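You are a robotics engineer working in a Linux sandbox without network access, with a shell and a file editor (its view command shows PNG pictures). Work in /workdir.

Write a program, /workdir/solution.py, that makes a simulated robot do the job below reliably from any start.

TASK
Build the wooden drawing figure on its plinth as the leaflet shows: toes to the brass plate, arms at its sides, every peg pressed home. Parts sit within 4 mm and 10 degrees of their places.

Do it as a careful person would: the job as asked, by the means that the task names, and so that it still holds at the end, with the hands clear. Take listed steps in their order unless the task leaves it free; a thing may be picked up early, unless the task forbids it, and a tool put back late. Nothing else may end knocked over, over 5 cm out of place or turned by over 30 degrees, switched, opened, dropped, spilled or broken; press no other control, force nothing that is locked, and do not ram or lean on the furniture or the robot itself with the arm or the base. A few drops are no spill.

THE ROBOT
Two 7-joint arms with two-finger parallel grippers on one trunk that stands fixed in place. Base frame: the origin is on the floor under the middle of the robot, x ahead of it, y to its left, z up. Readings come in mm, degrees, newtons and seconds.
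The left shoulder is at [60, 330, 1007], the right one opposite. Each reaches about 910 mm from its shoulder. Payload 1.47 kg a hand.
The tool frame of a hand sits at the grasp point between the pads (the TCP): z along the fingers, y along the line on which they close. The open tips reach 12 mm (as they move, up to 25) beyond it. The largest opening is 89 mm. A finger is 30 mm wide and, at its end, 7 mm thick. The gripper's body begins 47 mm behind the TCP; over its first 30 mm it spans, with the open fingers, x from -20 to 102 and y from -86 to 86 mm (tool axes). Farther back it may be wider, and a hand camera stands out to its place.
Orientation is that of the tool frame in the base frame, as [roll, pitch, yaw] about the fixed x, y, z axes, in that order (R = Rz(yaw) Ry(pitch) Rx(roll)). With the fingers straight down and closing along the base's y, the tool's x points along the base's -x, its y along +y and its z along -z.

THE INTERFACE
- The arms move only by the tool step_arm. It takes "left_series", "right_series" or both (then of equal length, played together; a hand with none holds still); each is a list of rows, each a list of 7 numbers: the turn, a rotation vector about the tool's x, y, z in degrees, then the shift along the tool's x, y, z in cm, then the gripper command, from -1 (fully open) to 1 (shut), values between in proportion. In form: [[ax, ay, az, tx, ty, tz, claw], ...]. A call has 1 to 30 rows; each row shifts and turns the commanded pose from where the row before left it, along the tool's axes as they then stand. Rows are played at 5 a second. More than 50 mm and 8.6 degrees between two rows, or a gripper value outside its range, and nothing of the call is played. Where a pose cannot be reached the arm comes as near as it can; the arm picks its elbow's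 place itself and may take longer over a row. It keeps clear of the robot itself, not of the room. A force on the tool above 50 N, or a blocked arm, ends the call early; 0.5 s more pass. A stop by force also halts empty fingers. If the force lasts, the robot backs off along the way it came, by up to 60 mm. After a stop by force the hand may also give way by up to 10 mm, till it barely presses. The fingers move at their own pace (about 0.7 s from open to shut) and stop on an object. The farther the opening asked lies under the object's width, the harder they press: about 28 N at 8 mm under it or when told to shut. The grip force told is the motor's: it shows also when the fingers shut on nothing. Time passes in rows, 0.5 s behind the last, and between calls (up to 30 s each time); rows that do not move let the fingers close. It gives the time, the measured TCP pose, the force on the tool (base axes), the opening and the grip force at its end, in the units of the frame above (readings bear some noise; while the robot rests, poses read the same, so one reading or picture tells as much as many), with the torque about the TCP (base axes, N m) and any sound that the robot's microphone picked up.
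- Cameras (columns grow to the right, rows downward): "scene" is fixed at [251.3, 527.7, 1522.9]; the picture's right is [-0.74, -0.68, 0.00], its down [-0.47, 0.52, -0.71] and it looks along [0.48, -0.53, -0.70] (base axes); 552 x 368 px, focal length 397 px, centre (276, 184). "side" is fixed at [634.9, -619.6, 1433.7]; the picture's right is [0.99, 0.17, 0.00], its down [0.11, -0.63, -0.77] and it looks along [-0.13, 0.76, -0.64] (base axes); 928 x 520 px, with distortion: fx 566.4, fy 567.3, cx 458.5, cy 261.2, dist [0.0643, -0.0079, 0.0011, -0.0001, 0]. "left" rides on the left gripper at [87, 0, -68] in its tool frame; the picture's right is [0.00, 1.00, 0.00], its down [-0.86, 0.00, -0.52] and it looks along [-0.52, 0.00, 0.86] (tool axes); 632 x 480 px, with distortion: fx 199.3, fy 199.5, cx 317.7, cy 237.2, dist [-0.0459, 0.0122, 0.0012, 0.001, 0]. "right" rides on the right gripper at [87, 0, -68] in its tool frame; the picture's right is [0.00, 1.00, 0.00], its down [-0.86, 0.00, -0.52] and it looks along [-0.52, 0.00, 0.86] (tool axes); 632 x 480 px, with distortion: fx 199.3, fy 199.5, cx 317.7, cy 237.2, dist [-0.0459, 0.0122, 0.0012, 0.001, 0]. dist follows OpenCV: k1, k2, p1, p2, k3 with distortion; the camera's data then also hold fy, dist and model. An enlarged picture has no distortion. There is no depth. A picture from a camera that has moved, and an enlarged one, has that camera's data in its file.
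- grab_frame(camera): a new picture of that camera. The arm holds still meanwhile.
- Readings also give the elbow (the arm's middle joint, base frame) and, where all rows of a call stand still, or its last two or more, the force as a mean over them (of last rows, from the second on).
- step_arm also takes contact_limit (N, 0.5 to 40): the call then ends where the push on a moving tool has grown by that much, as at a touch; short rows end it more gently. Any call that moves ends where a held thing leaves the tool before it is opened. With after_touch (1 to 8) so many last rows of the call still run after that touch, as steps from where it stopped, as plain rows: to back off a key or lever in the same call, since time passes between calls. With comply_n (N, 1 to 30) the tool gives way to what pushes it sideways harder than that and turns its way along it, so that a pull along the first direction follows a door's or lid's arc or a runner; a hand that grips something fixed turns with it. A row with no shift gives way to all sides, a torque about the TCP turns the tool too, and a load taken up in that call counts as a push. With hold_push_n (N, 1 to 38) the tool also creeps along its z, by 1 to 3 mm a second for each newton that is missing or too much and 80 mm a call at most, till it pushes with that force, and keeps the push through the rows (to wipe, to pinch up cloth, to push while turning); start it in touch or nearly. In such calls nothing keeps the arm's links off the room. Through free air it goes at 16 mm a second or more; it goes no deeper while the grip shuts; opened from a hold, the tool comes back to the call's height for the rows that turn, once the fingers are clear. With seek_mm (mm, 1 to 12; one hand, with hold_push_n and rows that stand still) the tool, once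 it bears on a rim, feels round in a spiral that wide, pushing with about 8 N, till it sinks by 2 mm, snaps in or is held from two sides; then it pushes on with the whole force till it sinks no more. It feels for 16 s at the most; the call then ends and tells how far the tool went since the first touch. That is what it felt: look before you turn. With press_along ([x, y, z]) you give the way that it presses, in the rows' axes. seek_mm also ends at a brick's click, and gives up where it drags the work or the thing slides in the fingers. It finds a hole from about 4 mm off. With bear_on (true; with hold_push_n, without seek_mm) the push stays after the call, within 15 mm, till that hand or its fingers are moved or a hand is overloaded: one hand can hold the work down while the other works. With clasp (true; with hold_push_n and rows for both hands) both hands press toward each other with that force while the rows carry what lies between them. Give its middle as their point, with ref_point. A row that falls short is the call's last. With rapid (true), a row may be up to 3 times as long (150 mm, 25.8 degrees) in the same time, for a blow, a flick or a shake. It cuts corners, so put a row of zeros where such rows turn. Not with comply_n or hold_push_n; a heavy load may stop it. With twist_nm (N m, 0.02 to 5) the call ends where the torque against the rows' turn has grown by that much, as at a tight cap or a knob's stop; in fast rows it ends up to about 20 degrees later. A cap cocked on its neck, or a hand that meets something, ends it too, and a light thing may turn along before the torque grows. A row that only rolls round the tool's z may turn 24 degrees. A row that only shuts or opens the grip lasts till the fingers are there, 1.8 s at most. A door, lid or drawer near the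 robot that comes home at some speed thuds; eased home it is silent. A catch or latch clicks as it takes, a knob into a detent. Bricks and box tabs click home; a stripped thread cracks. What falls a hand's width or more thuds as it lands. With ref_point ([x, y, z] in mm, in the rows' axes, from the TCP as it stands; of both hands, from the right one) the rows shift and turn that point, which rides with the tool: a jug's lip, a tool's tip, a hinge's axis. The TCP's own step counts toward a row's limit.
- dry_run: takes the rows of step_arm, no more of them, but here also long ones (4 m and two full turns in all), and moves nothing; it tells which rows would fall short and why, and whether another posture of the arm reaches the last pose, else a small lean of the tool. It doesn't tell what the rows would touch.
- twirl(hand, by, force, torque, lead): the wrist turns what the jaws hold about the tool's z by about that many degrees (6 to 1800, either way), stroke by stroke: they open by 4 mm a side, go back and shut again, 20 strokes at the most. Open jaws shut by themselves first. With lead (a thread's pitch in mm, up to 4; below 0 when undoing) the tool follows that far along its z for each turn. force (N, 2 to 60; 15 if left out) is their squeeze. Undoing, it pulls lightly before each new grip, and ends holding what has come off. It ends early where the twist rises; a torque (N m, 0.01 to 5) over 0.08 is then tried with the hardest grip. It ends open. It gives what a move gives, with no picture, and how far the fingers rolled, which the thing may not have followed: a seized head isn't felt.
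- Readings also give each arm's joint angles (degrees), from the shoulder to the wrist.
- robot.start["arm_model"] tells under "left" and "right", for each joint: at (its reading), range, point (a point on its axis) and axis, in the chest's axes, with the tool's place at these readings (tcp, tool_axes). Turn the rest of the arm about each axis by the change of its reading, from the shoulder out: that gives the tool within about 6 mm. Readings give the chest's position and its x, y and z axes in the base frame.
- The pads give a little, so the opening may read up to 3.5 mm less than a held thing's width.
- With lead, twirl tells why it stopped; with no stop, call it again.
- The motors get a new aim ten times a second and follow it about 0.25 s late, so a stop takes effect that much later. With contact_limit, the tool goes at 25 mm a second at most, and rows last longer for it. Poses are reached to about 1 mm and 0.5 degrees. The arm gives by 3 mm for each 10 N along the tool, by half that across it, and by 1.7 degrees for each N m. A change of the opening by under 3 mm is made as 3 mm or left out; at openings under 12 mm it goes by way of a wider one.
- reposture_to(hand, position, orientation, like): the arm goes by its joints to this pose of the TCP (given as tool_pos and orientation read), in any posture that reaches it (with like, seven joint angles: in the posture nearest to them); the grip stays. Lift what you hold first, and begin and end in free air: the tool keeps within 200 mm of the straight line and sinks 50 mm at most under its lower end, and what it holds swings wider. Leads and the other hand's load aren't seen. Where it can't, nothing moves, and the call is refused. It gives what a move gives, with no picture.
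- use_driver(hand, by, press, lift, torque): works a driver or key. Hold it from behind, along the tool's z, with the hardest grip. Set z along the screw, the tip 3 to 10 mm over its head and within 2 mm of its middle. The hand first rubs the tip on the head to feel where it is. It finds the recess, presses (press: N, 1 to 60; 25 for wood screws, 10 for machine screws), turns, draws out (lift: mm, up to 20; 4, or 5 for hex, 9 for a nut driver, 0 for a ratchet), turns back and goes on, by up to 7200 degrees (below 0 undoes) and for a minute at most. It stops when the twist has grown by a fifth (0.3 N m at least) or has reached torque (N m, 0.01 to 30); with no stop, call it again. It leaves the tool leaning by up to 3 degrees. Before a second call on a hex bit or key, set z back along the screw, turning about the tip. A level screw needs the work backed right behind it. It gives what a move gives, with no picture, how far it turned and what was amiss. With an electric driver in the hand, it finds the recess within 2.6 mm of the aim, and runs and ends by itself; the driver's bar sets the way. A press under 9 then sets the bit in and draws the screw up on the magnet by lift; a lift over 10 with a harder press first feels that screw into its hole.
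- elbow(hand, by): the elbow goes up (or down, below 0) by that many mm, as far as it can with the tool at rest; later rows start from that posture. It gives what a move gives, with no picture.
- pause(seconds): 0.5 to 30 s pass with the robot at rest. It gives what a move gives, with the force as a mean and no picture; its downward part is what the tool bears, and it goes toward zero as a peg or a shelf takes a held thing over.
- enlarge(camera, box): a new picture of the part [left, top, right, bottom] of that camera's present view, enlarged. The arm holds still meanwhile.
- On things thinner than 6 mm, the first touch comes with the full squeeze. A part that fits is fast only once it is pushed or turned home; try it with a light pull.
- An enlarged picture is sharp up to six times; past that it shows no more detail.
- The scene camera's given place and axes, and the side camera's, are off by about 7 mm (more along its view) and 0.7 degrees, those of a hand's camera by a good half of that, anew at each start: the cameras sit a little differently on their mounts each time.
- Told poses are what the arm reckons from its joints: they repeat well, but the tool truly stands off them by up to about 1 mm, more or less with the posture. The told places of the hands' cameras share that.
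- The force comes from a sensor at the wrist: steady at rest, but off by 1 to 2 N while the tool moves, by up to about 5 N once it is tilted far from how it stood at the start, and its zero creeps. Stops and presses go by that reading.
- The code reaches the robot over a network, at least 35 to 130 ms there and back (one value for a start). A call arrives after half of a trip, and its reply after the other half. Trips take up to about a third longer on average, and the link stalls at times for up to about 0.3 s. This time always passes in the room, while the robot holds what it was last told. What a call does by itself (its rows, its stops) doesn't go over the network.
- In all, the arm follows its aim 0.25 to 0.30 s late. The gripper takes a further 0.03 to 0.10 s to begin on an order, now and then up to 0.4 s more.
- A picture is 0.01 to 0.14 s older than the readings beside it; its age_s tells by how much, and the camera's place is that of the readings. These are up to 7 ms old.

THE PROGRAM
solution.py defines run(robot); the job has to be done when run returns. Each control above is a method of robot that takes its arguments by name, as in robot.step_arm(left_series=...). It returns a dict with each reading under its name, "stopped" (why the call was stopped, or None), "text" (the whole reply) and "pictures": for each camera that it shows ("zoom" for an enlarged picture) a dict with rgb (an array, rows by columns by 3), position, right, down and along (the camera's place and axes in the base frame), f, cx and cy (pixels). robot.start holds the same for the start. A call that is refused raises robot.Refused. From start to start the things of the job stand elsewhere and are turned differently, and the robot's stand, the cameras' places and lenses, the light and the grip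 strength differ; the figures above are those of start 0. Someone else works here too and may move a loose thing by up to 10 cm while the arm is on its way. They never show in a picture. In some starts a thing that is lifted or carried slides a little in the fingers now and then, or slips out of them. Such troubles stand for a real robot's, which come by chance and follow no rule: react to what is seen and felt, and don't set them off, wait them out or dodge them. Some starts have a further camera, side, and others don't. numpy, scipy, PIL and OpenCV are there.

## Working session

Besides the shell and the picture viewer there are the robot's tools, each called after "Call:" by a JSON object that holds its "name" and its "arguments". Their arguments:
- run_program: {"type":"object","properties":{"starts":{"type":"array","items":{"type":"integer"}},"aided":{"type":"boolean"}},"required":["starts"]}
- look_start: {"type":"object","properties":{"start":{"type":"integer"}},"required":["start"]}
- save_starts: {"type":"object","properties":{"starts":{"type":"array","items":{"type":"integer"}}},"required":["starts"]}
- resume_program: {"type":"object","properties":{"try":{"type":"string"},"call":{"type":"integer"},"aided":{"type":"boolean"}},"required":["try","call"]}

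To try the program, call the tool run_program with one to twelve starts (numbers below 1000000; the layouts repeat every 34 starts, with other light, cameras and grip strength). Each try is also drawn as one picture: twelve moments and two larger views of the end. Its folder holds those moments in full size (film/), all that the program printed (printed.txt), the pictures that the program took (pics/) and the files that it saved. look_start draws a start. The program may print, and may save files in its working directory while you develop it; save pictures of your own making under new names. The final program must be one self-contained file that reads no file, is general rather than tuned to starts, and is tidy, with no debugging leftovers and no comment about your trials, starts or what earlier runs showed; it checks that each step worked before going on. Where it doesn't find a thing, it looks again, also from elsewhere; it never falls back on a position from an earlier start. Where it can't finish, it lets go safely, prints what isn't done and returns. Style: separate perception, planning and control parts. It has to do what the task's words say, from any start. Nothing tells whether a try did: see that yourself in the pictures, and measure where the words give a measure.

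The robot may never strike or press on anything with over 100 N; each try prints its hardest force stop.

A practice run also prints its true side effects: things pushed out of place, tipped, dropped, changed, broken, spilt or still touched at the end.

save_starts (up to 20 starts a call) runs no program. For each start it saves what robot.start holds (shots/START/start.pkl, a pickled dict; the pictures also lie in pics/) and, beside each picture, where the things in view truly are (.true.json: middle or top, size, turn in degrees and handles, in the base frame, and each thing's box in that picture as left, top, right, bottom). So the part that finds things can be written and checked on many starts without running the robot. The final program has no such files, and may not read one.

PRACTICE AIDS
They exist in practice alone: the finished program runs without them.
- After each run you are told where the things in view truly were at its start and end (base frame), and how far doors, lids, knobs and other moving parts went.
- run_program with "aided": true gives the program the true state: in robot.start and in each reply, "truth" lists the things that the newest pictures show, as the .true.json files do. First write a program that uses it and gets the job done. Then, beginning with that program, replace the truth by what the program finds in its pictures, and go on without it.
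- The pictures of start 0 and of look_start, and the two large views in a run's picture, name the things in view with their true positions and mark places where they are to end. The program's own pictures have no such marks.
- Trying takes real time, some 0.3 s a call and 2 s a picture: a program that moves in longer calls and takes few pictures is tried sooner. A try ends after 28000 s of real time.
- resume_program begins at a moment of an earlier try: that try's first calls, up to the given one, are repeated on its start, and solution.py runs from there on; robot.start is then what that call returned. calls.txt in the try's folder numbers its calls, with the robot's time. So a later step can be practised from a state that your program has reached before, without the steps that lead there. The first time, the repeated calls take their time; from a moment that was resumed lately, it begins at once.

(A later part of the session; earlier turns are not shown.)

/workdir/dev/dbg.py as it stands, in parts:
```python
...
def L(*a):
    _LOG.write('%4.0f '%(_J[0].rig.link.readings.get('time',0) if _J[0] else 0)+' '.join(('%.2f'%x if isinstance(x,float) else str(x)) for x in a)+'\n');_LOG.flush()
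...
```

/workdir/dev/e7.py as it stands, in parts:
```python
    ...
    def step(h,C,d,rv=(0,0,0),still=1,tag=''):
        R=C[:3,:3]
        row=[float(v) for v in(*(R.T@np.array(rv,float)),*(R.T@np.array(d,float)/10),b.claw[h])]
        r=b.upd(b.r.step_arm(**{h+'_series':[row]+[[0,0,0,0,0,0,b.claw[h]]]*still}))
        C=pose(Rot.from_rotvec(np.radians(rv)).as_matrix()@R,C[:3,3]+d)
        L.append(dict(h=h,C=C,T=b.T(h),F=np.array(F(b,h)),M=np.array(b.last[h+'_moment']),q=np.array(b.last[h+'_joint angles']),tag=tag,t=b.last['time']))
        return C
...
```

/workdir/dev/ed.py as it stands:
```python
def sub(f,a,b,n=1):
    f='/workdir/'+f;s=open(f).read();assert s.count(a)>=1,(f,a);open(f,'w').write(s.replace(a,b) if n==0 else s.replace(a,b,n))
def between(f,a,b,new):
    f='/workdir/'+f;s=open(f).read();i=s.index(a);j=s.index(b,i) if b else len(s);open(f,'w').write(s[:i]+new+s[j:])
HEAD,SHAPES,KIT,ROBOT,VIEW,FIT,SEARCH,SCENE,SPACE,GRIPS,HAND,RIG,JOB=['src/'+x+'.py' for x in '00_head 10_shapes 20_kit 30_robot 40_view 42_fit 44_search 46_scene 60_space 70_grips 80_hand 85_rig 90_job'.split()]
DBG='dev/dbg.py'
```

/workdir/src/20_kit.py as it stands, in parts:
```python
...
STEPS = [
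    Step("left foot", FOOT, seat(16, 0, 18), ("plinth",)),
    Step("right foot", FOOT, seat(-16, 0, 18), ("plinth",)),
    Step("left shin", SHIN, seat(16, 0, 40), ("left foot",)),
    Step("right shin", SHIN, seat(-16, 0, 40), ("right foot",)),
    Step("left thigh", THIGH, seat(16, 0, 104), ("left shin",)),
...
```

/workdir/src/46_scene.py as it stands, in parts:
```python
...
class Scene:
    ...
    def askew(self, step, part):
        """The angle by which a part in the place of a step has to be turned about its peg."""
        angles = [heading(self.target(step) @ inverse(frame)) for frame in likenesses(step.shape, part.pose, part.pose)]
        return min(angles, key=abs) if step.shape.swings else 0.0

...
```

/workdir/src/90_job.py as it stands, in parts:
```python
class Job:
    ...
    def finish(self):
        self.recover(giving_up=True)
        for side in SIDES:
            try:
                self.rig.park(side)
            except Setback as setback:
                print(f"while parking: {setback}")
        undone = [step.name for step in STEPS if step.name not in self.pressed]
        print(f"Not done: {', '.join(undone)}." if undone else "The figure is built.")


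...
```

```bash
cd /workdir; cat dev/mk.sh dev/dbg.py dev/lg.sh; cat src/20_kit.py src/46_scene.py
```

```text
#!/bin/bash
cd /workdir; cat src/*.py dev/dbg.py $1 > solution.py; python3 -c "import ast;ast.parse(open('solution.py').read())" && python3 -m pyflakes solution.py 2>/dev/null | head


# ---------------- debugging (not part of the final program)
import pickle,time,traceback,os
np.set_printoptions(precision=1,suppress=True,linewidth=200)
_LOG=open('log.txt','w');_T0=time.time();_J=[None];_N=[0];_VIEWS=[];_LASTV=[None]
def L(*a):
    _LOG.write('%4.0f '%(_J[0].rig.link.readings.get('time',0) if _J[0] else 0)+' '.join(('%.2f'%x if isinstance(x,float) else str(x)) for x in a)+'\n');_LOG.flush()
_print=print
def print(*a):
    L('>>',*a)
    _print(*a)
def _overlay(v,things,others,tag):
    im=v.rgb.copy()
    for t in things:
        try: tr=Trace(t,v,list(things)+list(others),250)
        except Exception: continue
        if len(tr)==0: continue
        for p,q in zip(v.project(place(t.pose,tr.points)),tr.matches(.6)): cv2.circle(im,(int(p[0]*16),int(p[1]*16)),14,(0,255,0) if q>.5 else (255,0,80),-1,cv2.LINE_AA,4)
    cv2.putText(im,'%d %s'%(v.n,tag),(5,25),0,.8,(0,255,255),2);os.makedirs('ov',exist_ok=True);cv2.imwrite('ov/%03d.jpg'%v.n,im[...,::-1])
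_vi=View.__init__
def _vinit(s,picture,mount,grippers):
    _vi(s,picture,mount,grippers);s.rgb=picture['rgb'];s.n=_N[0];_N[0]+=1;_LASTV[0]=s
    d=dict(picture);d['rgb']=cv2.imencode('.jpg',d['rgb'],[1,97])[1];J=_J[0]
    d.update(n=s.n,cam=[k for k,m in J.rig.mounts.items() if m is mount][0],tools={k:h.tool for k,h in J.hands.items()},openings={k:h.opening for k,h in J.hands.items()},truth=J.rig.link.readings.get('truth'));_VIEWS.append(d)
View.__init__=_vinit
def _dump(sc): return None if sc is None else dict(things=[(t.shape.name,t.pose.copy(),t.base is not None) for t in sc.things()],figure=list(sc.figure))
_EV=[]
def _wrap(owner,name,after=None,before=None):
    f=getattr(owner,name) if not isinstance(owner,dict) else owner[name]
    def g(*a,**k):
        pre=before(*a,**k) if before else None;t=time.process_time();r=f(*a,**k)
        if after:
            try: after(r,pre,time.process_time()-t,*a,**k)
            except Exception: L('dbg',traceback.format_exc())
        return r
    if isinstance(owner,dict): owner[name]=g
    else: setattr(owner,name,g)
G=globals()
def _d(a,b):
    return (b[:3,3]-a[:3,3]).round(1),np.degrees(to_rotvec(b[:3,:3]@a[:3,:3].T)).round(1)
_wrap(G,'recheck',lambda r,p,t,part,views,o:(L('recheck',part.shape.name,r,*_d(p,part.pose),'v',views[0].n),len(views)<3 and _overlay(views[0],[part],o,'recheck %.2f'%r)),lambda part,*a:part.pose.copy())
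def _a_held(r,p,t,part,tool,views,o,lm=()):
    r=r or 0.;L('held',part.shape.name,r,*_d(inverse(tool)@p,inverse(tool)@part.pose),'v',[v.n for v in views],'cpu %.0f'%t);_EV.append(('held',part.shape.name,p,part.pose.copy(),tool,[v.n for v in views],_dump(_J[0].scene)))
    for v in views: _overlay(v,[part],o,'held %.2f'%r)
_wrap(G,'fit_held',_a_held,lambda part,*a:part.pose.copy())
def _a_fig(r,p,t,sc,views,carried=()):
    top=list(sc.figure.values())[-2:];o=sc.things()+list(carried)
    L('figure',_d(p,top[-1].pose)[0],*['%.2f'%agreement(x,views,o,.6) for x in top+list(carried)],'dev',_d(sc.plinth.pose@top[-1].seat if top[-1].seat is not None else p,top[-1].pose)[0],'v',[v.n for v in views],'eyes',[(round(float(np.degrees(np.arctan2(d[1],d[0])))),round(90-float(angle_between(d,Z)))) for d in [v.eye-place(top[-1].pose,top[-1].shape.height*Z) for v in views]])
    for v in views: _overlay(v,list(sc.figure.values())+list(carried),sc.things(list(sc.figure.values())),'figure')
_wrap(G,'fit_figure',_a_fig,lambda sc,*a:list(sc.figure.values())[-1].pose.copy())
def _a_pick(r,p,t,P,parts,f):
    part,s,mv=r
    if part is None: return L('plan NONE')
    L('PLAN',part.shape.name,'lean %.0f'%lean(part.pose),part.middle.round(),s.side,'MOVE' if mv else 'direct' if P.note[1] else 'HANDOVER','cost',float(P.note[0]),'w',float(s.grip.width),'open',float(s.opening),'tilt %.0f'%angle_between(s.tool[:3,2],-Z),'cpu %.0f'%t)
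_wrap(Planner,'pick',_a_pick,lambda P,*a:_EV.append(('plan',P.shape.name,_dump(P.scene))))
_wrap(Planner,'placing',lambda r,p,t,*a:L('placing',r and (r.side,round(float(r.cost),1),r.tool[:3,2].round(1))))
def _a_match(r,p,t,shape,centre,views,known,*a,**k):
    if len(views)<4 and r[1] is not None:
        L('  match',shape.name,r[0],centre.round(),r[1].middle.round(),'lean %.0f'%lean(r[1].pose),[v.n for v in views])
        if r[0]>getattr(views[0],'best',0):
            views[0].best=r[0]
            for v in views: _overlay(v,[r[1]],known,'%s %.2f'%(shape.name,r[0]))
_wrap(G,'match_near',_a_match)
_wrap(Job,'survey',lambda r,p,t,J:(L('surveyed cpu %.0f missing'%t,[s.name for s in J.scene.missing()],'plinth',J.scene.plinth.pose[:2,3],'%.1f'%heading(J.scene.plinth.pose),'leaflet',J.scene.leaflet.pose[:2,3].round(),'%.0f'%heading(J.scene.leaflet.pose)),_EV.append(('survey',p,_N[0],_dump(J.scene)))),lambda J:_N[0])
_wrap(Hand,'creep',lambda r,p,t,h,T,*a:L('creep',h.side,(h.tool-T)[:3,3],'F',h.force-p,'STOP' if r else ''),lambda h,*a:h.force)
_wrap(Hand,'grip',lambda r,p,t,h,o:o==0 and L('shut',h.side,h.opening))
_wrap(Job,'hand_over',lambda r,p,t,*a:L('handed',r.side),lambda J,g,m:L('HANDOVER',m.frame[:3,3].round(),'w',float(m.grip.width),'gap',float(Handover.gaps(g.hold,Handover.extents(m.grip,-1)[None])[0])))
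_wrap(Job,'lay_down',None,lambda J,h:L('LAY'))
def _a_check(r,p,t,J,step):
    part=J.scene.figure[step.name];L('check',step.name,'dz %.1f yaw %.1f'%(r,J.scene.askew(step,part)),'v',_N[0]-1,'%.2f'%agreement(part,[_LASTV[0]],J.scene.things(),.6),'cam',_LASTV[0].correction[:3,3]);_overlay(_LASTV[0],list(J.scene.figure.values()),J.scene.things(),'check')
_wrap(Job,'check',_a_check)
def _a_seat(r,p,t,part,views,o,lm):
    L('seated',part.shape.name,r,*_d(p,part.pose),'v',[v.n for v in views])
    for v in views: _overlay(v,[part]+lm,o,'seated %.2f'%r)
_wrap(G,'fit_seated',_a_seat,lambda part,*a:part.pose.copy())
_SEAT=[None]
_wrap(Job,'_hover',lambda r,*a:_SEAT.__setitem__(0,r[:3,3]))
def _state(J,step):
    name='state_%04d.pkl'%J.rig.link.readings['time'];pickle.dump(dict(scene=_dump(J.scene),pressed=J.pressed,mounts={k:m.correction for k,m in J.rig.mounts.items()},lenses=J.rig.lenses),open(name,'wb'));L('STATE',name,'%.1f'%J.rig.link.readings['time'],step.name)
_wrap(Job,'advance',lambda r,p,t,J,step:step.name in J.pressed and L('DONE',step.name),_state)
_hp=Hand.press
def _press(h,at,unloaded,limit,deepest):
    g=h.glide;tr=[];z0=h.tool[:3,3]
    def gl(*a,**k):
        n=h.link.snaps;r=g(*a,**k);f=h.force-unloaded;tr.append('%.1f:%.0f%s%s'%(h.tool[2,3]-deepest,f[2],'(%.0f,%.0f)'%(f[0],f[1]) if np.hypot(*f[:2])>1.5 and limit<15 else '','*'*(h.link.snaps-n)));tr_l.append(np.hypot(*f[:2]));return r
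    tr_l=[];h.glide=gl
    try: r=_hp(h,at,unloaded,limit,deepest)
    finally: del h.glide
    L('press','%.0f'%r,*tr,'lat %.1f'%max(tr_l),'off',(h.tool[:3,3]-(_SEAT[0] if limit<30 else z0))[:2]);return r
Hand.press=_press
_lc=Link.call;_REP=[]
def _call(s,name,**k):
    H=_J[0].hands;rec=name=='reposture_to' and [s.readings['time'],k['hand'],H[k['hand']].joints,np.array(k['like']),H[other(k['hand'])].joints,H[k['hand']].shape is not None,None]
    if rec: _REP.append(rec)
    try: r=_lc(s,name,**k)
    except Exception as e:
        H=_J[0].hands;L('   REFUSED',name,e,k.get('hand'),np.array(k.get('like',0)),H['left'].joints,H['right'].joints,'gap %.0f'%gaps(LINKAGES['left'].balls(H['left'].joints),Linkage.RADII,LINKAGES['right'].balls(H['right'].joints),Linkage.RADII).min());raise
    if rec:
        rec[-1]=q=H[k['hand']].joints;K=LINKAGES[k['hand']]
        if np.linalg.norm(K.balls(q)-K.balls(rec[3]),axis=1).max()>30: L('   POSTURE OFF',k['hand'],q-rec[3],'from',rec[2],'like',rec[3],'gap %.0f'%gaps(K.balls(np.linspace(rec[2],rec[3],9)),Linkage.RADII,LINKAGES[other(k['hand'])].balls(rec[4]),Linkage.RADII).min())
    x=[l for l in r['text'].splitlines() if l.startswith('heard')]
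    if x or (r.get('stopped') and 'contact_limit' not in k): L('   !',name,*x,r.get('stopped') or '')
    return r
Link.call=_call
def run(robot):
    S=G.get('RESUME') and pickle.load(open('/workdir/runs/'+RESUME,'rb'))
    if S: robot.start['pictures']=S['lenses']
    J=_J[0]=Job(robot)
    if S:
        BY={s.name:s for s in [x.shape for x in STEPS]+[*BASES,LEAFLET]};sd=S['scene'];T=[Thing(BY[n],p.copy()) for n,p,_ in sd['things']];k=len(sd['figure']);sc=Scene(T[0],T[k:k+2],T[-1])
        for name,t in zip(sd['figure'][1:],T[1:k]): t.base=T[0];t.seat=[s for s in STEPS if s.name==name][0].seat;sc.figure[name]=t
        sc.loose=T[k+2:-1]
        for t,(_,_,seated) in zip(sc.loose,sd['things'][k+2:-1]):
            if seated: t.base=min(sc.boards,key=lambda b:np.linalg.norm(b.middle-t.middle));t.seat=inverse(t.base.pose)@t.pose
        J.scene,J.pressed,J.lost,J.surveys=sc,set(S['pressed']),False,1
        for s in SIDES: J.rig.mounts[s].correction=S['mounts'][s]
    try: J.run()
    except Exception: print(traceback.format_exc())
    finally:
        pickle.dump(dict(views=_VIEWS,events=_EV,rep=_REP,mounts={k:m.correction for k,m in J.rig.mounts.items()}),open('dump.pkl','wb'));L('real %.0f cpu %.0f'%(time.time()-_T0,time.process_time()))
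#!/bin/bash
cut -c1-${2:-150} /workdir/runs/$1*/log.txt | grep -v " held \|placing\|creep.*\] $\|recheck\|shut\|snap $\|pressed home\|STATE\| figure \|  match\|posture off\| press .*\* \| check .* dz -\?0" | uniq -f1


# The parts have their origin where the peg leaves the wood, and z upward as they stand in the figure.
def peg(at=(0, 0)):
    return turned([(-PEG, 1.8), (1.15 - PEG, 3.0), (0, 3.0)], at, (True, False))


def hole(z, at=(0, 0), chamfer=0.9):
    return oval(3.15, 3.15, 16), at, z - chamfer


def sphere(radius, middle, bottom=None, top=None):
    limits = [np.arcsin((z - middle) / radius) if z is not None else end for z, end in ((bottom, -1.45), (top, 1.45))]
    return [(middle + radius * np.sin(a), radius * np.cos(a)) for a in np.linspace(*limits, 9)]


def limb(name, levels, ball_radius, ball_middle, height):
    return Shape(name, [turned(levels, ends=(True, False)),
                        turned(sphere(ball_radius, ball_middle, levels[-1][0], height), ends=(False, True)), peg()],
                 [hole(height)], symmetry=0)


def flattened(levels, ratio):
    return turned([(z, radius, radius * ratio) for z, radius in levels])


TOE = np.array([(4.6, -30.4), (6.6, -27.7), (9.0, -16.8), (7.4, -4.5)])
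FOOT = Shape("foot", [
    turned([(0, 7.2), (2, 8.6), (9, 8.15), (11.1, 6.2)], ends=(True, False)),
    turned(sphere(8.05, 16.9, 11.1, 22), ends=(False, True)),
    rounded(np.concatenate([TOE, TOE[::-1] * [-1, 1]]), 0.4, 8.65, 0.8), peg()], [hole(22)])
SHIN = limb("shin", [(0, 5.3), (1.3, 6.3), (36.9, 9.8), (47, 9.1), (50.5, 6.9)], 9.55, 56.9, 64)
THIGH = limb("thigh", [(0, 7.05), (2.3, 9.3), (39.2, 13.1), (48, 12.3), (50.6, 8.9)], 11.55, 58, 66)
PELVIS = Shape("pelvis", [flattened([(0, 23), (2.9, 27.8), (14, 27.3), (30.3, 21.6), (34, 18.4)], 0.635),
                          peg((16, 0)), peg((-16, 0))], [hole(34)], symmetry=2)
WAIST = Shape("waist ball", [turned(sphere(14.05, 10, 0, 20)), peg()], [hole(20)], symmetry=0)
CHEST = Shape("chest", [flattened([(0, 15.2), (3, 18.6), (42, 27.6), (51, 27.3), (54, 25.1)], 0.607)],
              [hole(54), hole(54, (18, 0)), hole(54, (-18, 0))], symmetry=2)
NECK = Shape("neck", [turned([(0, 6.05), (2, 7.5), (12, 7.0), (15, 6.4)]), peg()], [hole(15)], symmetry=0)
HEAD = Shape("head", [turned([(0, 6), (5, 10), (10, 12), (15, 13.2), (22, 14), (28, 13), (33, 9.5), (36, 5), (37.3, 0.5)]),
                      peg()], symmetry=0)
SHOULDER = (20, 0)  # where an arm's ball and limb lie, beside its peg
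ARM = Shape("arm", [
    turned(sphere(9.8, 1.2), SHOULDER),
    rounded(rectangle(11.9, 6.7) + (5.3, 0), 0, 8.3, 2.2),
    turned([(-59.7, 6.1), (-23.4, 8.2), (-6, 6.7)], SHOULDER, (False, False)),
    turned([(-108, 4.7), (-76.6, 7.0), (-59.7, 6.6)], SHOULDER, (False, False)),
    turned([(-135, 2.2, 4.2), (-121.6, 3.9, 7.7), (-108, 2.0, 4.8)], SHOULDER, (True, False)), peg()])

# The plinth, the boards and the leaflet have their origin on the table. The brass plate lies toward -y.
PLINTH_TOP, BOARD_TOP, RACK_TOP, RACK = 18.0, 17.0, 163.0, (0, 66.2)
LEG_PLACES = [(FOOT, 40, -48.5), (FOOT, -40, -48.5), (SHIN, -40, 0), (SHIN, 40, 55), (THIGH, -40, 55), (THIGH, 40, 0)]
TRUNK_PLACES = [(WAIST, -55, -58), (NECK, 0, -58), (HEAD, 55, -58), (PELVIS, -40, 0), (CHEST, 45, 0)]
PLINTH = Shape("plinth", [rounded(rectangle(60.2, 50.2), 1, PLINTH_TOP, 1), block(61.2, 51.1, 0, 3)],
               [hole(PLINTH_TOP, (16, 0), 0.6), hole(PLINTH_TOP, (-16, 0), 0.6),
                (rectangle(22.4, 5.7), (0, -42.7), PLINTH_TOP + 0.3)], spacing=2.5)
LEG_BOARD = Shape("leg board", [block(85.1, 85.1, 0, BOARD_TOP - 0.3)], [hole(BOARD_TOP, at, 0.3) for _, *at in LEG_PLACES],
                  spacing=4)
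TRUNK_BOARD = Shape("trunk board", [
    block(85.1, 85.1, 0, BOARD_TOP - 0.3), block(6.8, 7.8, BOARD_TOP, RACK_TOP - 13, RACK),
    block(26.2, 8.5, RACK_TOP - 13, RACK_TOP, RACK), block(31, 6.7, 76, 84.5, RACK)],
    [hole(BOARD_TOP, at, 0.3) for shape, *at in TRUNK_PLACES if shape is not PELVIS], spacing=4)
LEAFLET = Shape("leaflet", [Piece([(0, rectangle(210.5, 96)), (265, rectangle(210.5, 2) + (0, 55))])], spacing=8)
BASES = (PLINTH, LEG_BOARD, TRUNK_BOARD)


def seat(x, y, z, degrees=0):
    return pose(turn(Z, degrees), (x, y, z))


# Where the parts come, on the two boards.
PACKING = ([(shape, LEG_BOARD, seat(x, y, BOARD_TOP)) for shape, x, y in LEG_PLACES]
           + [(shape, TRUNK_BOARD, seat(x, y, BOARD_TOP)) for shape, x, y in TRUNK_PLACES]
           + [(ARM, TRUNK_BOARD, seat(x, RACK[1], RACK_TOP, degrees)) for x, degrees in ((18, 0), (-18, 180))])


@dataclass(eq=False)
class Step:
    """One place of the figure."""
    name: str
    shape: Shape
    seat: np.ndarray  # the part's pose on the plinth
    bearers: tuple  # the places that it is pressed into


# In the order of the leaflet.
STEPS = [
    Step("left foot", FOOT, seat(16, 0, 18), ("plinth",)),
    Step("right foot", FOOT, seat(-16, 0, 18), ("plinth",)),
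    Step("left shin", SHIN, seat(16, 0, 40), ("left foot",)),
    Step("right shin", SHIN, seat(-16, 0, 40), ("right foot",)),
    Step("left thigh", THIGH, seat(16, 0, 104), ("left shin",)),
    Step("right thigh", THIGH, seat(-16, 0, 104), ("right shin",)),
    Step("pelvis", PELVIS, seat(0, 0, 170), ("left thigh", "right thigh")),
    Step("waist ball", WAIST, seat(0, 0, 204), ("pelvis",)),
    Step("chest", CHEST, seat(0, 0, 224), ("waist ball",)),
    Step("neck", NECK, seat(0, 0, 278), ("chest",)),
    Step("left arm", ARM, seat(18, 0, 278), ("chest",)),
    Step("right arm", ARM, seat(-18, 0, 278, 180), ("chest",)),
    Step("head", HEAD, seat(0, 0, 293), ("neck",))]


def tie_of(thing):
    """What is known of a thing's pose from the way in which it stands."""
    if thing.shape in BASES or thing.shape is LEAFLET:
        return Tie(thing, seat(*thing.pose[:2, 3], TABLE, heading(thing.pose)), (30, 30, 0.2, 0.05, 0.05, 20))
    if thing.base is None:
        return Tie(thing, thing.pose.copy(), (3, 3, 3, 6, 6, 6))
    play = 0.4 + 0.003 * thing.seat[2, 3] if thing.shape.pegs else 3
    swing = 10 if thing.shape.swings or thing.shape.symmetry and thing.base.shape is not PLINTH else 0.5
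    return Tie(thing, thing.seat, (play, play, 0.6, 1.2, 1.2, swing), thing.base)


def settle(things, views, others=(), reaches=(3, 2, 1.5, 1, 0.8, 0.8), **freedoms):
    return Adjustment(things, views, others, [tie_of(thing) for thing in things], **freedoms).run(reaches)


def recheck(part, views, others):
    """Refits a loose part close to where it was seen before, and gives its agreement."""
    tilt = 3 if part.base is None else 1
    tie = Tie(part, part.pose.copy(), (2.5, 2.5, 0.6, tilt, tilt, 6), axes=part.pose[:3, :3].T)
    Adjustment([part], views, others, [tie]).run((4, 3, 2, 1.5, 1, 0.8))
    return agreement(part, views, others, 0.6)


def fit_held(part, tool, views, others, landmarks=()):
    """Refits a part in the fingers, where it may have slid, and gives its agreement in the view that shows it worst.

    That is None where all the views show too little of it. The first view sets the frame.
    One view alone hardly tells how far off the part is, so that stays as expected."""
    sight, corrections = unit(part.middle - place(tool, EYE)), [view.correction for view in views]
    axes = np.stack([np.cross(tool[:3, 1], sight), tool[:3, 1], sight], 1)

    def fit(frame, slide, reaches):
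        for view, correction in zip(views, corrections):
            view.correction = correction
        trial = Thing(part.shape, frame)
        play = slide * np.array([1, 0.3, 1 if len(views) > 1 else 0.15, 1, 2, 1])
        tie = Tie(trial, frame.copy(), play, axes=frame[:3, :3].T @ axes)
        Adjustment([trial], views, others, [tie], views[1:], landmarks).run(reaches, 100)
        score = np.mean([agreement(trial, [view], others, 0.8) for view in views])
        return score, trial.pose, [view.correction for view in views]

    found = [fit(part.pose, 2, (4, 3, 2, 1.5, 1, 0.8))]
    if found[0][0] < 0.65 and any(len(trace) > 20 for trace in traces([part], views, others)):
        pinch = tool @ pose(None, 16 * Z)
        shifts = [0 * Z, -6 * Z] + [6 * Z, 6 * sight, -6 * sight] * (len(views) > 1)
        for angle, shift in [(angle, 0 * Z) for angle in (-14, 14, -28, 28)] + [(0, shift) for shift in shifts]:
            moved = shifted(pinch @ pose(turn(Y, angle)) @ inverse(pinch) @ part.pose, shift)
            found.append(fit(moved, 5, (6, 5, 4, 3, 2, 1.5, 1, 0.8, 0.8)))
    _, part.pose, corrections = max(found, key=lambda trial: trial[0] + 0.07 * (trial is found[0]))
    for view, correction in zip(views, corrections):
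        view.correction = correction
    return min((trace.matches(0.8).mean() for trace in traces([part], views, others) if len(trace) > 20), default=None)


def fit_figure(scene, views, carried=()):
    """Refits the figure, and parts that are carried over it, to close views. The first view sets the frame."""
    plinth, parts = scene.plinth, list(scene.figure.values())[1:]
    ties = [Tie(plinth, plinth.pose.copy(), (1.5, 1.5, 0.4, 0.05, 0.05, 1))] + [tie_of(part) for part in parts]
    ties += [Tie(part, part.pose.copy(), (1, 1, 1, 1.5, 1.5, 1.5)) for part in carried]
    Adjustment([plinth, *parts, *carried], views, scene.things(), ties, views[1:]).run((4, 3, 2.5, 2, 1.5, 1.2, 1, 0.8, 0.8))


def fit_seated(part, views, others, landmarks):
    """Refits a part of the figure, which may have swung round on its peg, and gives its agreement."""
    covers, trials = [thing for thing in others if thing is not part], []
    for swing in (0, -14, 14, -28, 28) if part.shape.swings else (0,):
        spin, copies = seat(0, 0, 0, swing), [copy.copy(view) for view in views]
        trial = Thing(part.shape, part.pose @ spin, part.base, part.seat @ spin)
        settle([trial], copies, covers, loose_views=copies, landmarks=landmarks)
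        trials.append((agreement(trial, copies, covers, 0.6), trial.pose))
    score, part.pose = max(trials, key=lambda trial: trial[0] + 0.04 * (trial is trials[0]))
    return score


def align(view, landmarks, others):
    """Fits a view to things whose places are known."""
    Adjustment([], [view], others, loose_views=[view], landmarks=landmarks).run((5, 4, 3, 2.5, 2, 1.5))


def overlap(a, b):
    """How deeply two things reach into each other."""
    if np.linalg.norm(a.middle - b.middle) > a.shape.radius + b.shape.radius:
        return 0.0
    points = place(inverse(b.pose) @ a.pose, np.vstack([a.shape.skin[::3], a.shape.middle]))
    return max(hull.depth(points).max() for hull in b.shape.hulls)


class Scene:
    """All that is known to be on the table."""

    def __init__(self, plinth, boards, leaflet):
        self.plinth, self.boards, self.leaflet = plinth, boards, leaflet
        self.figure = {"plinth": plinth}  # the places of the figure that are filled
        self.loose = []
        self.held = []  # the kinds of the parts that are in the hands

    def things(self, without=()):
        everything = [*self.figure.values(), *self.boards, *self.loose, self.leaflet]
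        return [thing for thing in everything if thing is not None and thing not in without]

    def front(self):
        """The x from which on there is surely table: where the boards begin."""
        return float(np.mean([board.middle[0] for board in self.boards])) - 85

    def target(self, step):
        """Where the part of a step belongs: upright, facing as the plinth does, over the holes of its bearers."""
        bearers = [self.figure[name] for name in step.bearers]
        frames = [bearer.pose if bearer is self.plinth else bearer.pose @ inverse(bearer.seat) for bearer in bearers]
        return pose((self.plinth.pose @ step.seat)[:3, :3], np.mean([place(frame, step.seat[:3, 3]) for frame in frames], 0))

    def expected(self, step):
        """The part of a step as it should stand."""
        return Thing(step.shape, self.target(step), self.plinth, step.seat)

    def askew(self, step, part):
        """The angle by which a part in the place of a step has to be turned about its peg."""
        angles = [heading(self.target(step) @ inverse(frame)) for frame in likenesses(step.shape, part.pose, part.pose)]
        return min(angles, key=abs) if step.shape.swings else 0.0

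    def missing(self):
        """The kinds of the parts that are neither built in nor seen, the largest first."""
        shapes = [step.shape for step in STEPS]
        for shape in [thing.shape for thing in self.things()] + self.held:
            if shape in shapes:
                shapes.remove(shape)
        return sorted(shapes, key=lambda shape: -shape.radius)


class Survey:
    """Reads a scene from pictures of the whole table."""

    ROUGH = (14, 10, 8, 6, 4, 3, 2, 2, 1.5)
    GREY, BROWN, PAPER = (-0.25, -0.49, -0.1), (-0.5, -0.02, -0.18), (0.2, -0.33, -0.09)  # tones, against the table's
    LIKELY, FOUND, SURE = 0.33, 0.42, 0.66  # agreements

    def __init__(self, views):
        self.views, self.ground = views, Ground(views)
        self.tones = self.ground.tones(TABLE + BOARD_TOP)

    @staticmethod
    def _like(tones, tone):
        return np.float32(np.exp(-0.5 * np.sum(((tones - tone) / (0.25, 0.15, 0.07)) ** 2, axis=-1)))

    def _best(self, shape, frames, others=()):
        """The best fitting of several guesses, with its agreement."""
        things = [Thing(shape, frame) for frame in frames]
        for thing in things:
            settle([thing], self.views, others, self.ROUGH)
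        return max(((agreement(thing, self.views, others, 1.0), thing) for thing in things), key=lambda pair: pair[0])

    def fixtures(self, fingers):
        """The plinth, the boards and the leaflet. With views of the fingers, the cameras' mounts are fitted too."""
        slabs = [Thing(LEG_BOARD, frame) for frame in self.ground.rectangles(self._like(self.tones, self.GREY), 85, 85, range(0, 90, 3), 2)]
        settle(slabs, self.views, reaches=self.ROUGH, fingers=fingers)
        turns = [pose(turn(Z, angle)) for angle in range(0, 360, 90)]
        racks = [max((Thing(TRUNK_BOARD, slab.pose @ quarter) for quarter in turns), key=self._rack_agreement) for slab in slabs]
        trunk = max(racks, key=self._rack_agreement)
        legs = max((Thing(LEG_BOARD, slabs[1 - racks.index(trunk)].pose @ quarter) for quarter in turns), key=self._filling)
        boards = [board for board in (legs, trunk) if agreement(board, self.views, [], 1.5) > 0.4]
        score, plinth = self._best(PLINTH, map(self._toward_plate, self.ground.rectangles(
            self._like(self.tones, self.BROWN), 60, 50, range(0, 180, 4), 2)), boards)
        if score < 0.4 or len(boards) < 2:
            return None
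        return Scene(plinth, boards, self._best(LEAFLET, [self._paper_frame()], boards)[1])

    def _paper_frame(self):
        """The pose of the leaflet in which paper shows just within the borders of its face, and none just beyond them."""
        foot, top = LEAFLET.pieces[0].rings[:, 0]
        sides = [(foot + share * (top - foot)) * (sign, 1, 1) for share in np.linspace(0.05, 0.6, 6) for sign in (1, -1)]
        borders = np.array(sides + [foot * (share, 1, 1) for share in np.linspace(-0.9, 0.9, 12)])
        inward = 8 * np.array([-np.sign(point[0]) * X for point in sides] + [unit(top - foot)] * 12)
        probes = np.concatenate([borders + inward, borders - inward * (1, 1, 0)])
        places = np.moveaxis(np.mgrid[700:980:6, -400:401:8, TABLE:TABLE + 1], 0, -1).reshape(-1, 3)
        papers = [cv2.GaussianBlur(self._like(view.colours - tone, self.PAPER), (0, 0), 2)
                  for view, tone in zip(self.views, self.ground.table_tones)]
        options = []
        for angle in range(-111, -68, 3):
            points, scores = places[:, None] + probes @ turn(Z, angle).T, 0
            for view, paper in zip(self.views, papers):
                within, beyond = np.split(sample(paper, view.project(points)), 2, axis=1)
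                scores += ((within - beyond) * view.shows(points[:, len(borders):])).sum(1)
            options.append((scores.max(), seat(*places[np.argmax(scores)], angle)))
        return max(options, key=lambda option: option[0])[1]

    def _rack_agreement(self, board):
        arms = [Thing(shape, board.pose @ where) for shape, _, where in PACKING if shape is ARM]
        return agreement(board, self.views, arms, 2.0)

    def _filling(self, board):
        """How well the holes of a board and the parts that should stand in them show."""
        parts = [Thing(shape, board.pose @ where) for shape, base, where in PACKING if base is board.shape]
        return agreement(board, self.views, [], 1.2) + 0.1 * sum(agreement(part, self.views, [], 1.5) for part in parts)

    def _toward_plate(self, frame):
        """Of the plinth's two ways round, that with the light brass plate at its front."""
        def brassiness(candidate):
            plate = place(candidate, [(x, y, 0) for x in range(-18, 19, 3) for y in (-45, -42, -39)])
            tones = sample(self.tones, (plate[None, :, 1::-1] - Ground.CORNER[::-1]) / Ground.CELL)[0]
            return np.mean(tones @ [1, 0.5, 1])

        return max((frame, frame @ pose(turn(Z, 180))), key=brassiness)

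    def seated(self, shape, base, where, known):
        """The part in a seat, if the pictures show it there."""
        views = best_views(place(base.pose @ where, shape.middle), self.views, [], 6)
        for swing in (0, -25, 25, -50, 50) if shape.swings else (0,):
            part = Thing(shape, base.pose @ where @ seat(0, 0, 0, swing), base, where @ seat(0, 0, 0, swing))
            settle([part], views, known, (3, 2, 1.5, 1.5, 1, 1))
            distance, angle = apart(part.pose, base.pose @ part.seat)
            score = agreement(part, views, known, 0.8)
            if score > self.FOUND and distance < 6 and lean(part.pose) < 6:
                part.seat = inverse(base.pose) @ seat(*place(base.pose, where[:3, 3]), heading(part.pose))
                return part
        return None

    def known_parts(self, scene, before, pressed):
        """Enters the parts that stand in the figure or on the boards, and those that still lie where they did before.

        Gives the parts that lay about before and do not show there now."""
        for step in STEPS:
            if step.name in pressed:
                scene.figure[step.name] = Thing(step.shape, scene.plinth.pose @ step.seat, scene.plinth, step.seat)
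            elif before is not None and pressed.issuperset(step.bearers):
                part = self.seated(step.shape, scene.plinth, step.seat, scene.things())
                scene.figure.update({step.name: part} if part else {})
        lying = [part for part in before.loose if part.base is None] if before else []
        scene.loose += [part for part in lying if recheck(Thing(part.shape, part.pose), self.views, scene.things()) > self.FOUND]
        for shape, base_shape, where in PACKING:
            if shape in scene.missing():
                board = next(board for board in scene.boards if board.shape is base_shape)
                scene.loose += filter(None, [self.seated(shape, board, where, scene.things())])
        return [part for part in lying if part not in scene.loose]

    def strays(self, scene, depth):
        """Guesses at the parts that lie about, the best first, from so many light patches for each kind."""
        lightness = self.ground.lightness(scene.things())
        known, wanted, guesses = scene.things(), scene.missing(), []
        for shape in dict.fromkeys(wanted):
            blobs = (blob for blob in self.ground.blobs(lightness, shape.girth) if not covered(blob, known))
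            for blob in itertools.islice(blobs, depth):
                score, part = match_near(shape, blob, self.views, known) if shape in wanted else (0, None)
                if score > self.LIKELY and all(overlap(part, thing) < 4 for thing in known):
                    guesses.append((score, part))
                    if score > self.SURE:
                        known.append(part)
                        wanted.remove(shape)
        distinct = []
        for _, part in sorted(guesses, key=lambda guess: -guess[0]):
            if all(overlap(part, taken) < 4 for taken in distinct):
                distinct.append(part)
        return distinct


def covered(point, things):
    return any(hull.depth(place(inverse(thing.pose), point)) > 0 for thing in things for hull in thing.shape.hulls)
```

```bash
cd /workdir; cat > /tmp/e.py <<'EOF'
exec(open('/workdir/dev/ed.py').read())
sub(JOB,'''        undone = [step.name for step in STEPS if step.name not in self.pressed]
        print(f"Not done: {', '.join(undone)}." if undone else "The figure is built.")
''','''        faults = [f"{step.name}: {fault}" for step in STEPS for fault in filter(None, [self._fault(step)])]
        print(f"Not done. {'; '.join(faults)}." if faults else "The figure is built.")

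    def _fault(self, step):
        if step.name not in self.pressed:
            return "not pressed into its place"
        return "stands askew" if abs(self.scene.askew(step, self.scene.figure[step.name])) > 10 else None
''')
sub(DBG,'''def print(*a):
    L('>>',*a)
''','''_NP=[0]
class _Abort(Exception): pass
def print(*a):
    L('>>',*a);_NP[0]+=1
    if _NP[0]==11: raise _Abort('too many setbacks')
''')
EOF
python3 /tmp/e.py; dev/mk.sh; tail -3 runs/027*/log.txt
```

```text
 858 >> head: pressed home
 868 >> The figure is built.
 868 real 607 cpu 67
```

Call:
{"name": "run_program", "arguments": {"starts": [21,3,15,26], "aided": true}}

```text
start 21: the program ran to its end; ended at 1695 s after 1319 calls; force stops 0; side effects: fig arm l is still touched; picture: runs/037_start21/film.png
truly, at the start (base frame, mm): figure plinth middle [635.0, 66.0, 749.0], turned -174.0 degrees; wooden pelvis middle [615.0, -67.0, 770.0], turned -87.0 degrees; wooden arm middle [682.0, -74.0, 840.0], turned 93.0 degrees; wooden arm middle [686.0, -133.0, 840.0], turned -87.0 degrees; wooden foot middle [691.0, 375.0, 749.0], turned -170.0 degrees; wooden shin middle [615.0, 320.0, 785.0], turned -90.0 degrees; wooden thigh middle [670.0, 320.0, 786.0], turned -90.0 degrees; wooden foot middle [556.0, 240.0, 764.0], turned -90.0 degrees; wooden shin middle [670.0, 240.0, 785.0], turned -90.0 degrees; wooden thigh middle [615.0, 240.0, 786.0], turned -90.0 degrees; waist ball middle [557.0, -56.0, 763.0], turned -87.0 degrees; wooden chest piece middle [634.0, -174.0, 771.0], turned -133.0 degrees; wooden neck middle [560.0, -111.0, 760.0], turned -87.0 degrees; wooden head middle [563.0, -165.0, 771.0], turned -87.0 degrees; trunk board middle [618.0,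 -107.0, 821.0], turned -87.0 degrees; leg board middle [615.0, 280.0, 748.0], turned -90.0 degrees
truly, at the end (base frame, mm): figure plinth middle [635.0, 66.0, 749.0], turned -174.0 degrees; wooden pelvis middle [635.0, 66.0, 923.0], turned 7.0 degrees; wooden arm middle [606.0, 10.0, 940.0], turned -91.0 degrees; wooden arm middle [665.0, 69.0, 956.0], turned 4.0 degrees; wooden foot middle [618.0, 75.0, 765.0], turned -173.0 degrees; wooden shin middle [651.0, 68.0, 808.0], turned -113.0 degrees; wooden thigh middle [619.0, 64.0, 873.0], turned -43.0 degrees; wooden foot middle [650.0, 79.0, 765.0], turned -171.0 degrees; wooden shin middle [619.0, 64.0, 808.0], turned -39.0 degrees; wooden thigh middle [651.0, 68.0, 873.0], turned -128.0 degrees; waist ball middle [635.0, 66.0, 950.0], turned 66.0 degrees; wooden chest piece middle [635.0, 66.0, 991.0], turned -174.0 degrees; wooden neck middle [635.0, 66.0, 1022.0], turned -112.0 degrees; wooden head middle [563.0, -165.0, 771.0], turned -86.0 degrees; trunk board middle [617.0, -107.0, 821.0], turned -86.0 degrees; leg board middle [615.0, 279.0, 748.0], turned -90.0 degrees
foot: it can't be placed from this grip
arm: the right arm was held up: stopped (right hand): the held thing left the tool; the commanded pose is now the measured one
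arm: the fingers met something on their way down
arm: it is not where it was seen
arm: it is not where it was seen
arm: there is no free spot for it
while recovering: there is no free spot for it
arm: it can't be placed from this grip
while recovering: there is no free spot for it
arm: it can't be placed from this grip
Traceback (most recent call last):
  File "solution.py", line 2147, in run
    self.advance(max(waiting, key=self._urgency))
    ~~~~~~~~~~~~^^^^^^^^^^^^^^^^^^^^^^^^^^^^^^^^^
  File "solution.py", line 2595, in g
    pre=before(*a,**k) if before else None;t=time.process_time();r=f(*a,**k)
                                                                   ~^^^^^^^^
  File "solution.py", line 2164, in advance
    self.insert(*self.ready_to_place(hand, step), step)
                 ~~~~~~~~~~~~~~~~~~~^^^^^^^^^^^^
  File "solution.py", line 2334, in ready_to_place
    raise Setback("it can't be placed from this grip")
<run_path>.Setback: it can't be placed from this grip

During handling of the above exception, another exception occurred:

Traceback (most recent call last):
  File "solution.py", line 2539, in recover
    self.lay_down(hand)
    ~~~~~~~~~~~~~^^^^^^
  File "solution.py", line 2595, in g
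    pre=before(*a,**k) if before else None;t=time.process_time();r=f(*a,**k)
                                                                   ~^^^^^^^^
  File "solution.py", line 2309, in lay_down
    raise Setback("there is no free spot for it")
<run_path>.Setback: there is no free spot for it

During handling of the above exception, another exception occurred:

Traceback (most recent call last):
  File "solution.py", line 2681, in run
    try: J.run()
         ~~~~~^^
  File "solution.py", line 2150, in run
    self.recover()
    ~~~~~~~~~~~~^^
  File "solution.py", line 2541, in recover
    print(f"while recovering: {setback}")
    ~~~~~^^^^^^^^^^^^^^^^^^^^^^^^^^^^^^^^
  File "solution.py", line 2574, in print
    if _NP[0]==11: raise _Abort('too many setbacks')
                   ^^^^^^^^^^^^^^^^^^^^^^^^^^^^^^^^^
<run_path>._Abort: too many setbacks

start 3: the program ran to its end; ended at 1521 s after 1112 calls; force stops 0; side effects: none; picture: runs/037_start3/film.png
truly, at the start (base frame, mm): figure plinth middle [603.0, 95.0, 749.0], turned 86.0 degrees; wooden pelvis middle [592.0, -55.0, 770.0], turned -74.0 degrees; wooden arm middle [658.0, -46.0, 840.0], turned 106.0 degrees; wooden arm middle [675.0, -103.0, 840.0], turned -74.0 degrees; wooden foot middle [556.0, 320.0, 764.0], turned -90.0 degrees; wooden shin middle [510.0, 358.0, 749.0], turned 166.0 degrees; wooden thigh middle [670.0, 320.0, 786.0], turned -90.0 degrees; wooden foot middle [697.0, 381.0, 749.0], turned 40.0 degrees; wooden shin middle [520.0, 194.0, 749.0], turned -155.0 degrees; wooden thigh middle [615.0, 240.0, 786.0], turned -90.0 degrees; waist ball middle [532.0, -56.0, 763.0], turned -74.0 degrees; wooden chest piece middle [616.0, -136.0, 784.0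], turned -74.0 degrees; wooden neck middle [547.0, -109.0, 760.0], turned -74.0 degrees; wooden head middle [563.0, -162.0, 771.0], turned -74.0 degrees; leg board middle [615.0, 280.0, 748.0], turned -90.0 degrees; trunk board middle [603.0, -93.0, 821.0], turned -74.0 degrees
truly, at the end (base frame, mm): figure plinth middle [603.0, 95.0, 749.0], turned 86.0 degrees; wooden pelvis middle [603.0, 95.0, 923.0], turned -94.0 degrees; wooden arm middle [605.0, 125.0, 956.0], turned 85.0 degrees; wooden arm middle [601.0, 65.0, 956.0], turned -94.0 degrees; wooden foot middle [615.0, 110.0, 765.0], turned 83.0 degrees; wooden shin middle [604.0, 111.0, 808.0], turned -140.0 degrees; wooden thigh middle [602.0, 79.0, 873.0], turned -153.0 degrees; wooden foot middle [613.0, 79.0, 765.0], turned 87.0 degrees; wooden shin middle [602.0, 79.0, 808.0], turned 68.0 degrees; wooden thigh middle [604.0, 111.0, 873.0], turned -108.0 degrees; waist ball middle [603.0, 95.0, 950.0], turned -139.0 degrees; wooden chest piece middle [603.0, 95.0, 991.0], turned -94.0 degrees; wooden neck middle [603.0, 95.0, 1022.0], turned -64.0 degrees; wooden head middle [603.0, 95.0, 1048.0], turned -35.0 degrees
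The figure is built.

start 15: the program ran to its end; ended at 962 s after 716 calls; force stops 0; side effects: fig chest is still touched; picture: runs/037_start15/film.png
truly, at the start (base frame, mm): figure plinth middle [679.0, 13.0, 749.0], turned 1.0 degrees; wooden pelvis middle [654.0, -160.0, 770.0], turned -85.0 degrees; wooden arm middle [720.0, -165.0, 840.0], turned 95.0 degrees; wooden arm middle [725.0, -224.0, 840.0], turned -85.0 degrees; wooden foot middle [563.0, 238.0, 749.0], turned -50.0 degrees; wooden shin middle [665.0, 220.0, 785.0], turned -90.0 degrees; wooden thigh middle [720.0, 220.0, 786.0], turned -90.0 degrees; wooden foot middle [606.0, 140.0, 764.0], turned -90.0 degrees; wooden shin middle [720.0, 140.0, 785.0], turned -90.0 degrees; wooden thigh middle [558.0, 108.0, 752.0], turned 161.0 degrees; waist ball middle [595.0, -150.0, 763.0], turned -85.0 degrees; wooden chest piece middle [728.0, -305.0, 754.0], turned 89.0 degrees; wooden neck middle [599.0, -205.0, 760.0], turned -85.0 degrees; wooden head middle [604.0, -260.0, 771.0], turned -85.0 degrees
truly, at the end (base frame, mm): figure plinth middle [678.0, 13.0, 749.0], turned 1.0 degrees; wooden pelvis middle [678.0, 13.0, 923.0], turned 1.0 degrees; wooden arm middle [720.0, -165.0, 840.0], turned 95.0 degrees; wooden arm middle [725.0, -224.0, 840.0], turned -85.0 degrees; wooden foot middle [663.0, 2.0, 765.0], turned 1.0 degrees; wooden shin middle [694.0, 13.0, 808.0], turned -149.0 degrees; wooden thigh middle [694.0, 13.0, 873.0], turned -104.0 degrees; wooden foot middle [695.0, 2.0, 765.0], turned 0.0 degrees; wooden shin middle [662.0, 13.0, 808.0], turned -104.0 degrees; wooden thigh middle [662.0, 13.0, 873.0], turned -134.0 degrees; waist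 ball middle [678.0, 13.0, 950.0], turned -165.0 degrees; wooden chest piece middle [626.0, -183.0, 868.0], turned 178.0 degrees; wooden neck middle [599.0, -205.0, 760.0], turned -85.0 degrees; wooden head middle [604.0, -260.0, 771.0], turned -85.0 degrees; trunk board middle [657.0, -200.0, 821.0], turned -85.0 degrees; leg board middle [665.0, 180.0, 748.0], turned -90.0 degrees
chest: it can't be placed from this grip
while recovering: there is no free spot for it
chest: it can't be placed from this grip
while recovering: there is no free spot for it
chest: it can't be placed from this grip
while recovering: there is no free spot for it
chest: it can't be placed from this grip
while recovering: there is no free spot for it
chest: it can't be placed from this grip
while recovering: there is no free spot for it
Traceback (most recent call last):
  File "solution.py", line 2147, in run
    self.advance(max(waiting, key=self._urgency))
    ~~~~~~~~~~~~^^^^^^^^^^^^^^^^^^^^^^^^^^^^^^^^^
  File "solution.py", line 2595, in g
    pre=before(*a,**k) if before else None;t=time.process_time();r=f(*a,**k)
                                                                   ~^^^^^^^^
  File "solution.py", line 2164, in advance
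    self.insert(*self.ready_to_place(hand, step), step)
                 ~~~~~~~~~~~~~~~~~~~^^^^^^^^^^^^
  File "solution.py", line 2334, in ready_to_place
    raise Setback("it can't be placed from this grip")
<run_path>.Setback: it can't be placed from this grip

During handling of the above exception, another exception occurred:

Traceback (most recent call last):
  File "solution.py", line 2681, in run
    try: J.run()
         ~~~~~^^
  File "solution.py", line 2149, in run
    print(f"{shape.name}: {setback}")
    ~~~~~^^^^^^^^^^^^^^^^^^^^^^^^^^^^
  File "solution.py", line 2574, in print
    if _NP[0]==11: raise _Abort('too many setbacks')
                   ^^^^^^^^^^^^^^^^^^^^^^^^^^^^^^^^^
<run_path>._Abort: too many setbacks

start 26: the program ran to its end; ended at 1579 s after 1219 calls; force stops 0; side effects: none; picture: runs/037_start26/film.png
truly, at the start (base frame, mm): figure plinth middle [705.0, -63.0, 749.0], turned -97.0 degrees; wooden pelvis middle [650.0, -211.0, 770.0], turned -89.0 degrees; wooden arm middle [716.0, -220.0, 840.0], turned 91.0 degrees; wooden arm middle [717.0, -279.0, 840.0], turned -89.0 degrees; wooden foot middle [606.0, 170.0, 764.0], turned -90.0 degrees; wooden shin middle [716.0, 235.0, 749.0], turned 98.0 degrees; wooden thigh middle [773.0, 153.0, 752.0], turned 3.0 degrees; wooden foot middle [567.0, 123.0, 749.0], turned 150.0 degrees; wooden shin middle [720.0, 90.0, 785.0], turned -90.0 degrees; wooden thigh middle [665.0, 90.0, 786.0], turned -90.0 degrees; waist ball middle [564.0, -75.0, 751.0], turned -6.0 degrees; wooden chest piece middle [699.0, -348.0, 764.0], turned -60.0 degrees; wooden neck middle [593.0, -252.0, 760.0], turned -89.0 degrees; wooden head middle [594.0, -307.0,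 771.0], turned -89.0 degrees; trunk board middle [651.0, -251.0, 821.0], turned -89.0 degrees; leg board middle [665.0, 130.0, 748.0], turned -90.0 degrees
truly, at the end (base frame, mm): figure plinth middle [705.0, -63.0, 749.0], turned -97.0 degrees; wooden pelvis middle [705.0, -63.0, 923.0], turned 83.0 degrees; wooden arm middle [709.0, -33.0, 956.0], turned 84.0 degrees; wooden arm middle [702.0, -93.0, 956.0], turned -96.0 degrees; wooden foot middle [696.0, -45.0, 765.0], turned -97.0 degrees; wooden shin middle [703.0, -79.0, 808.0], turned 173.0 degrees; wooden thigh middle [703.0, -79.0, 873.0], turned -19.0 degrees; wooden foot middle [692.0, -77.0, 765.0], turned -97.0 degrees; wooden shin middle [707.0, -47.0, 808.0], turned -97.0 degrees; wooden thigh middle [707.0, -47.0, 873.0], turned -97.0 degrees; waist ball middle [705.0, -63.0, 950.0], turned 36.0 degrees; wooden chest piece middle [705.0, -63.0, 991.0], turned 83.0 degrees; wooden neck middle [705.0, -63.0, 1022.0], turned -112.0 degrees; wooden head middle [705.0, -63.0, 1048.0], turned -52.0 degrees
The figure is built.
```

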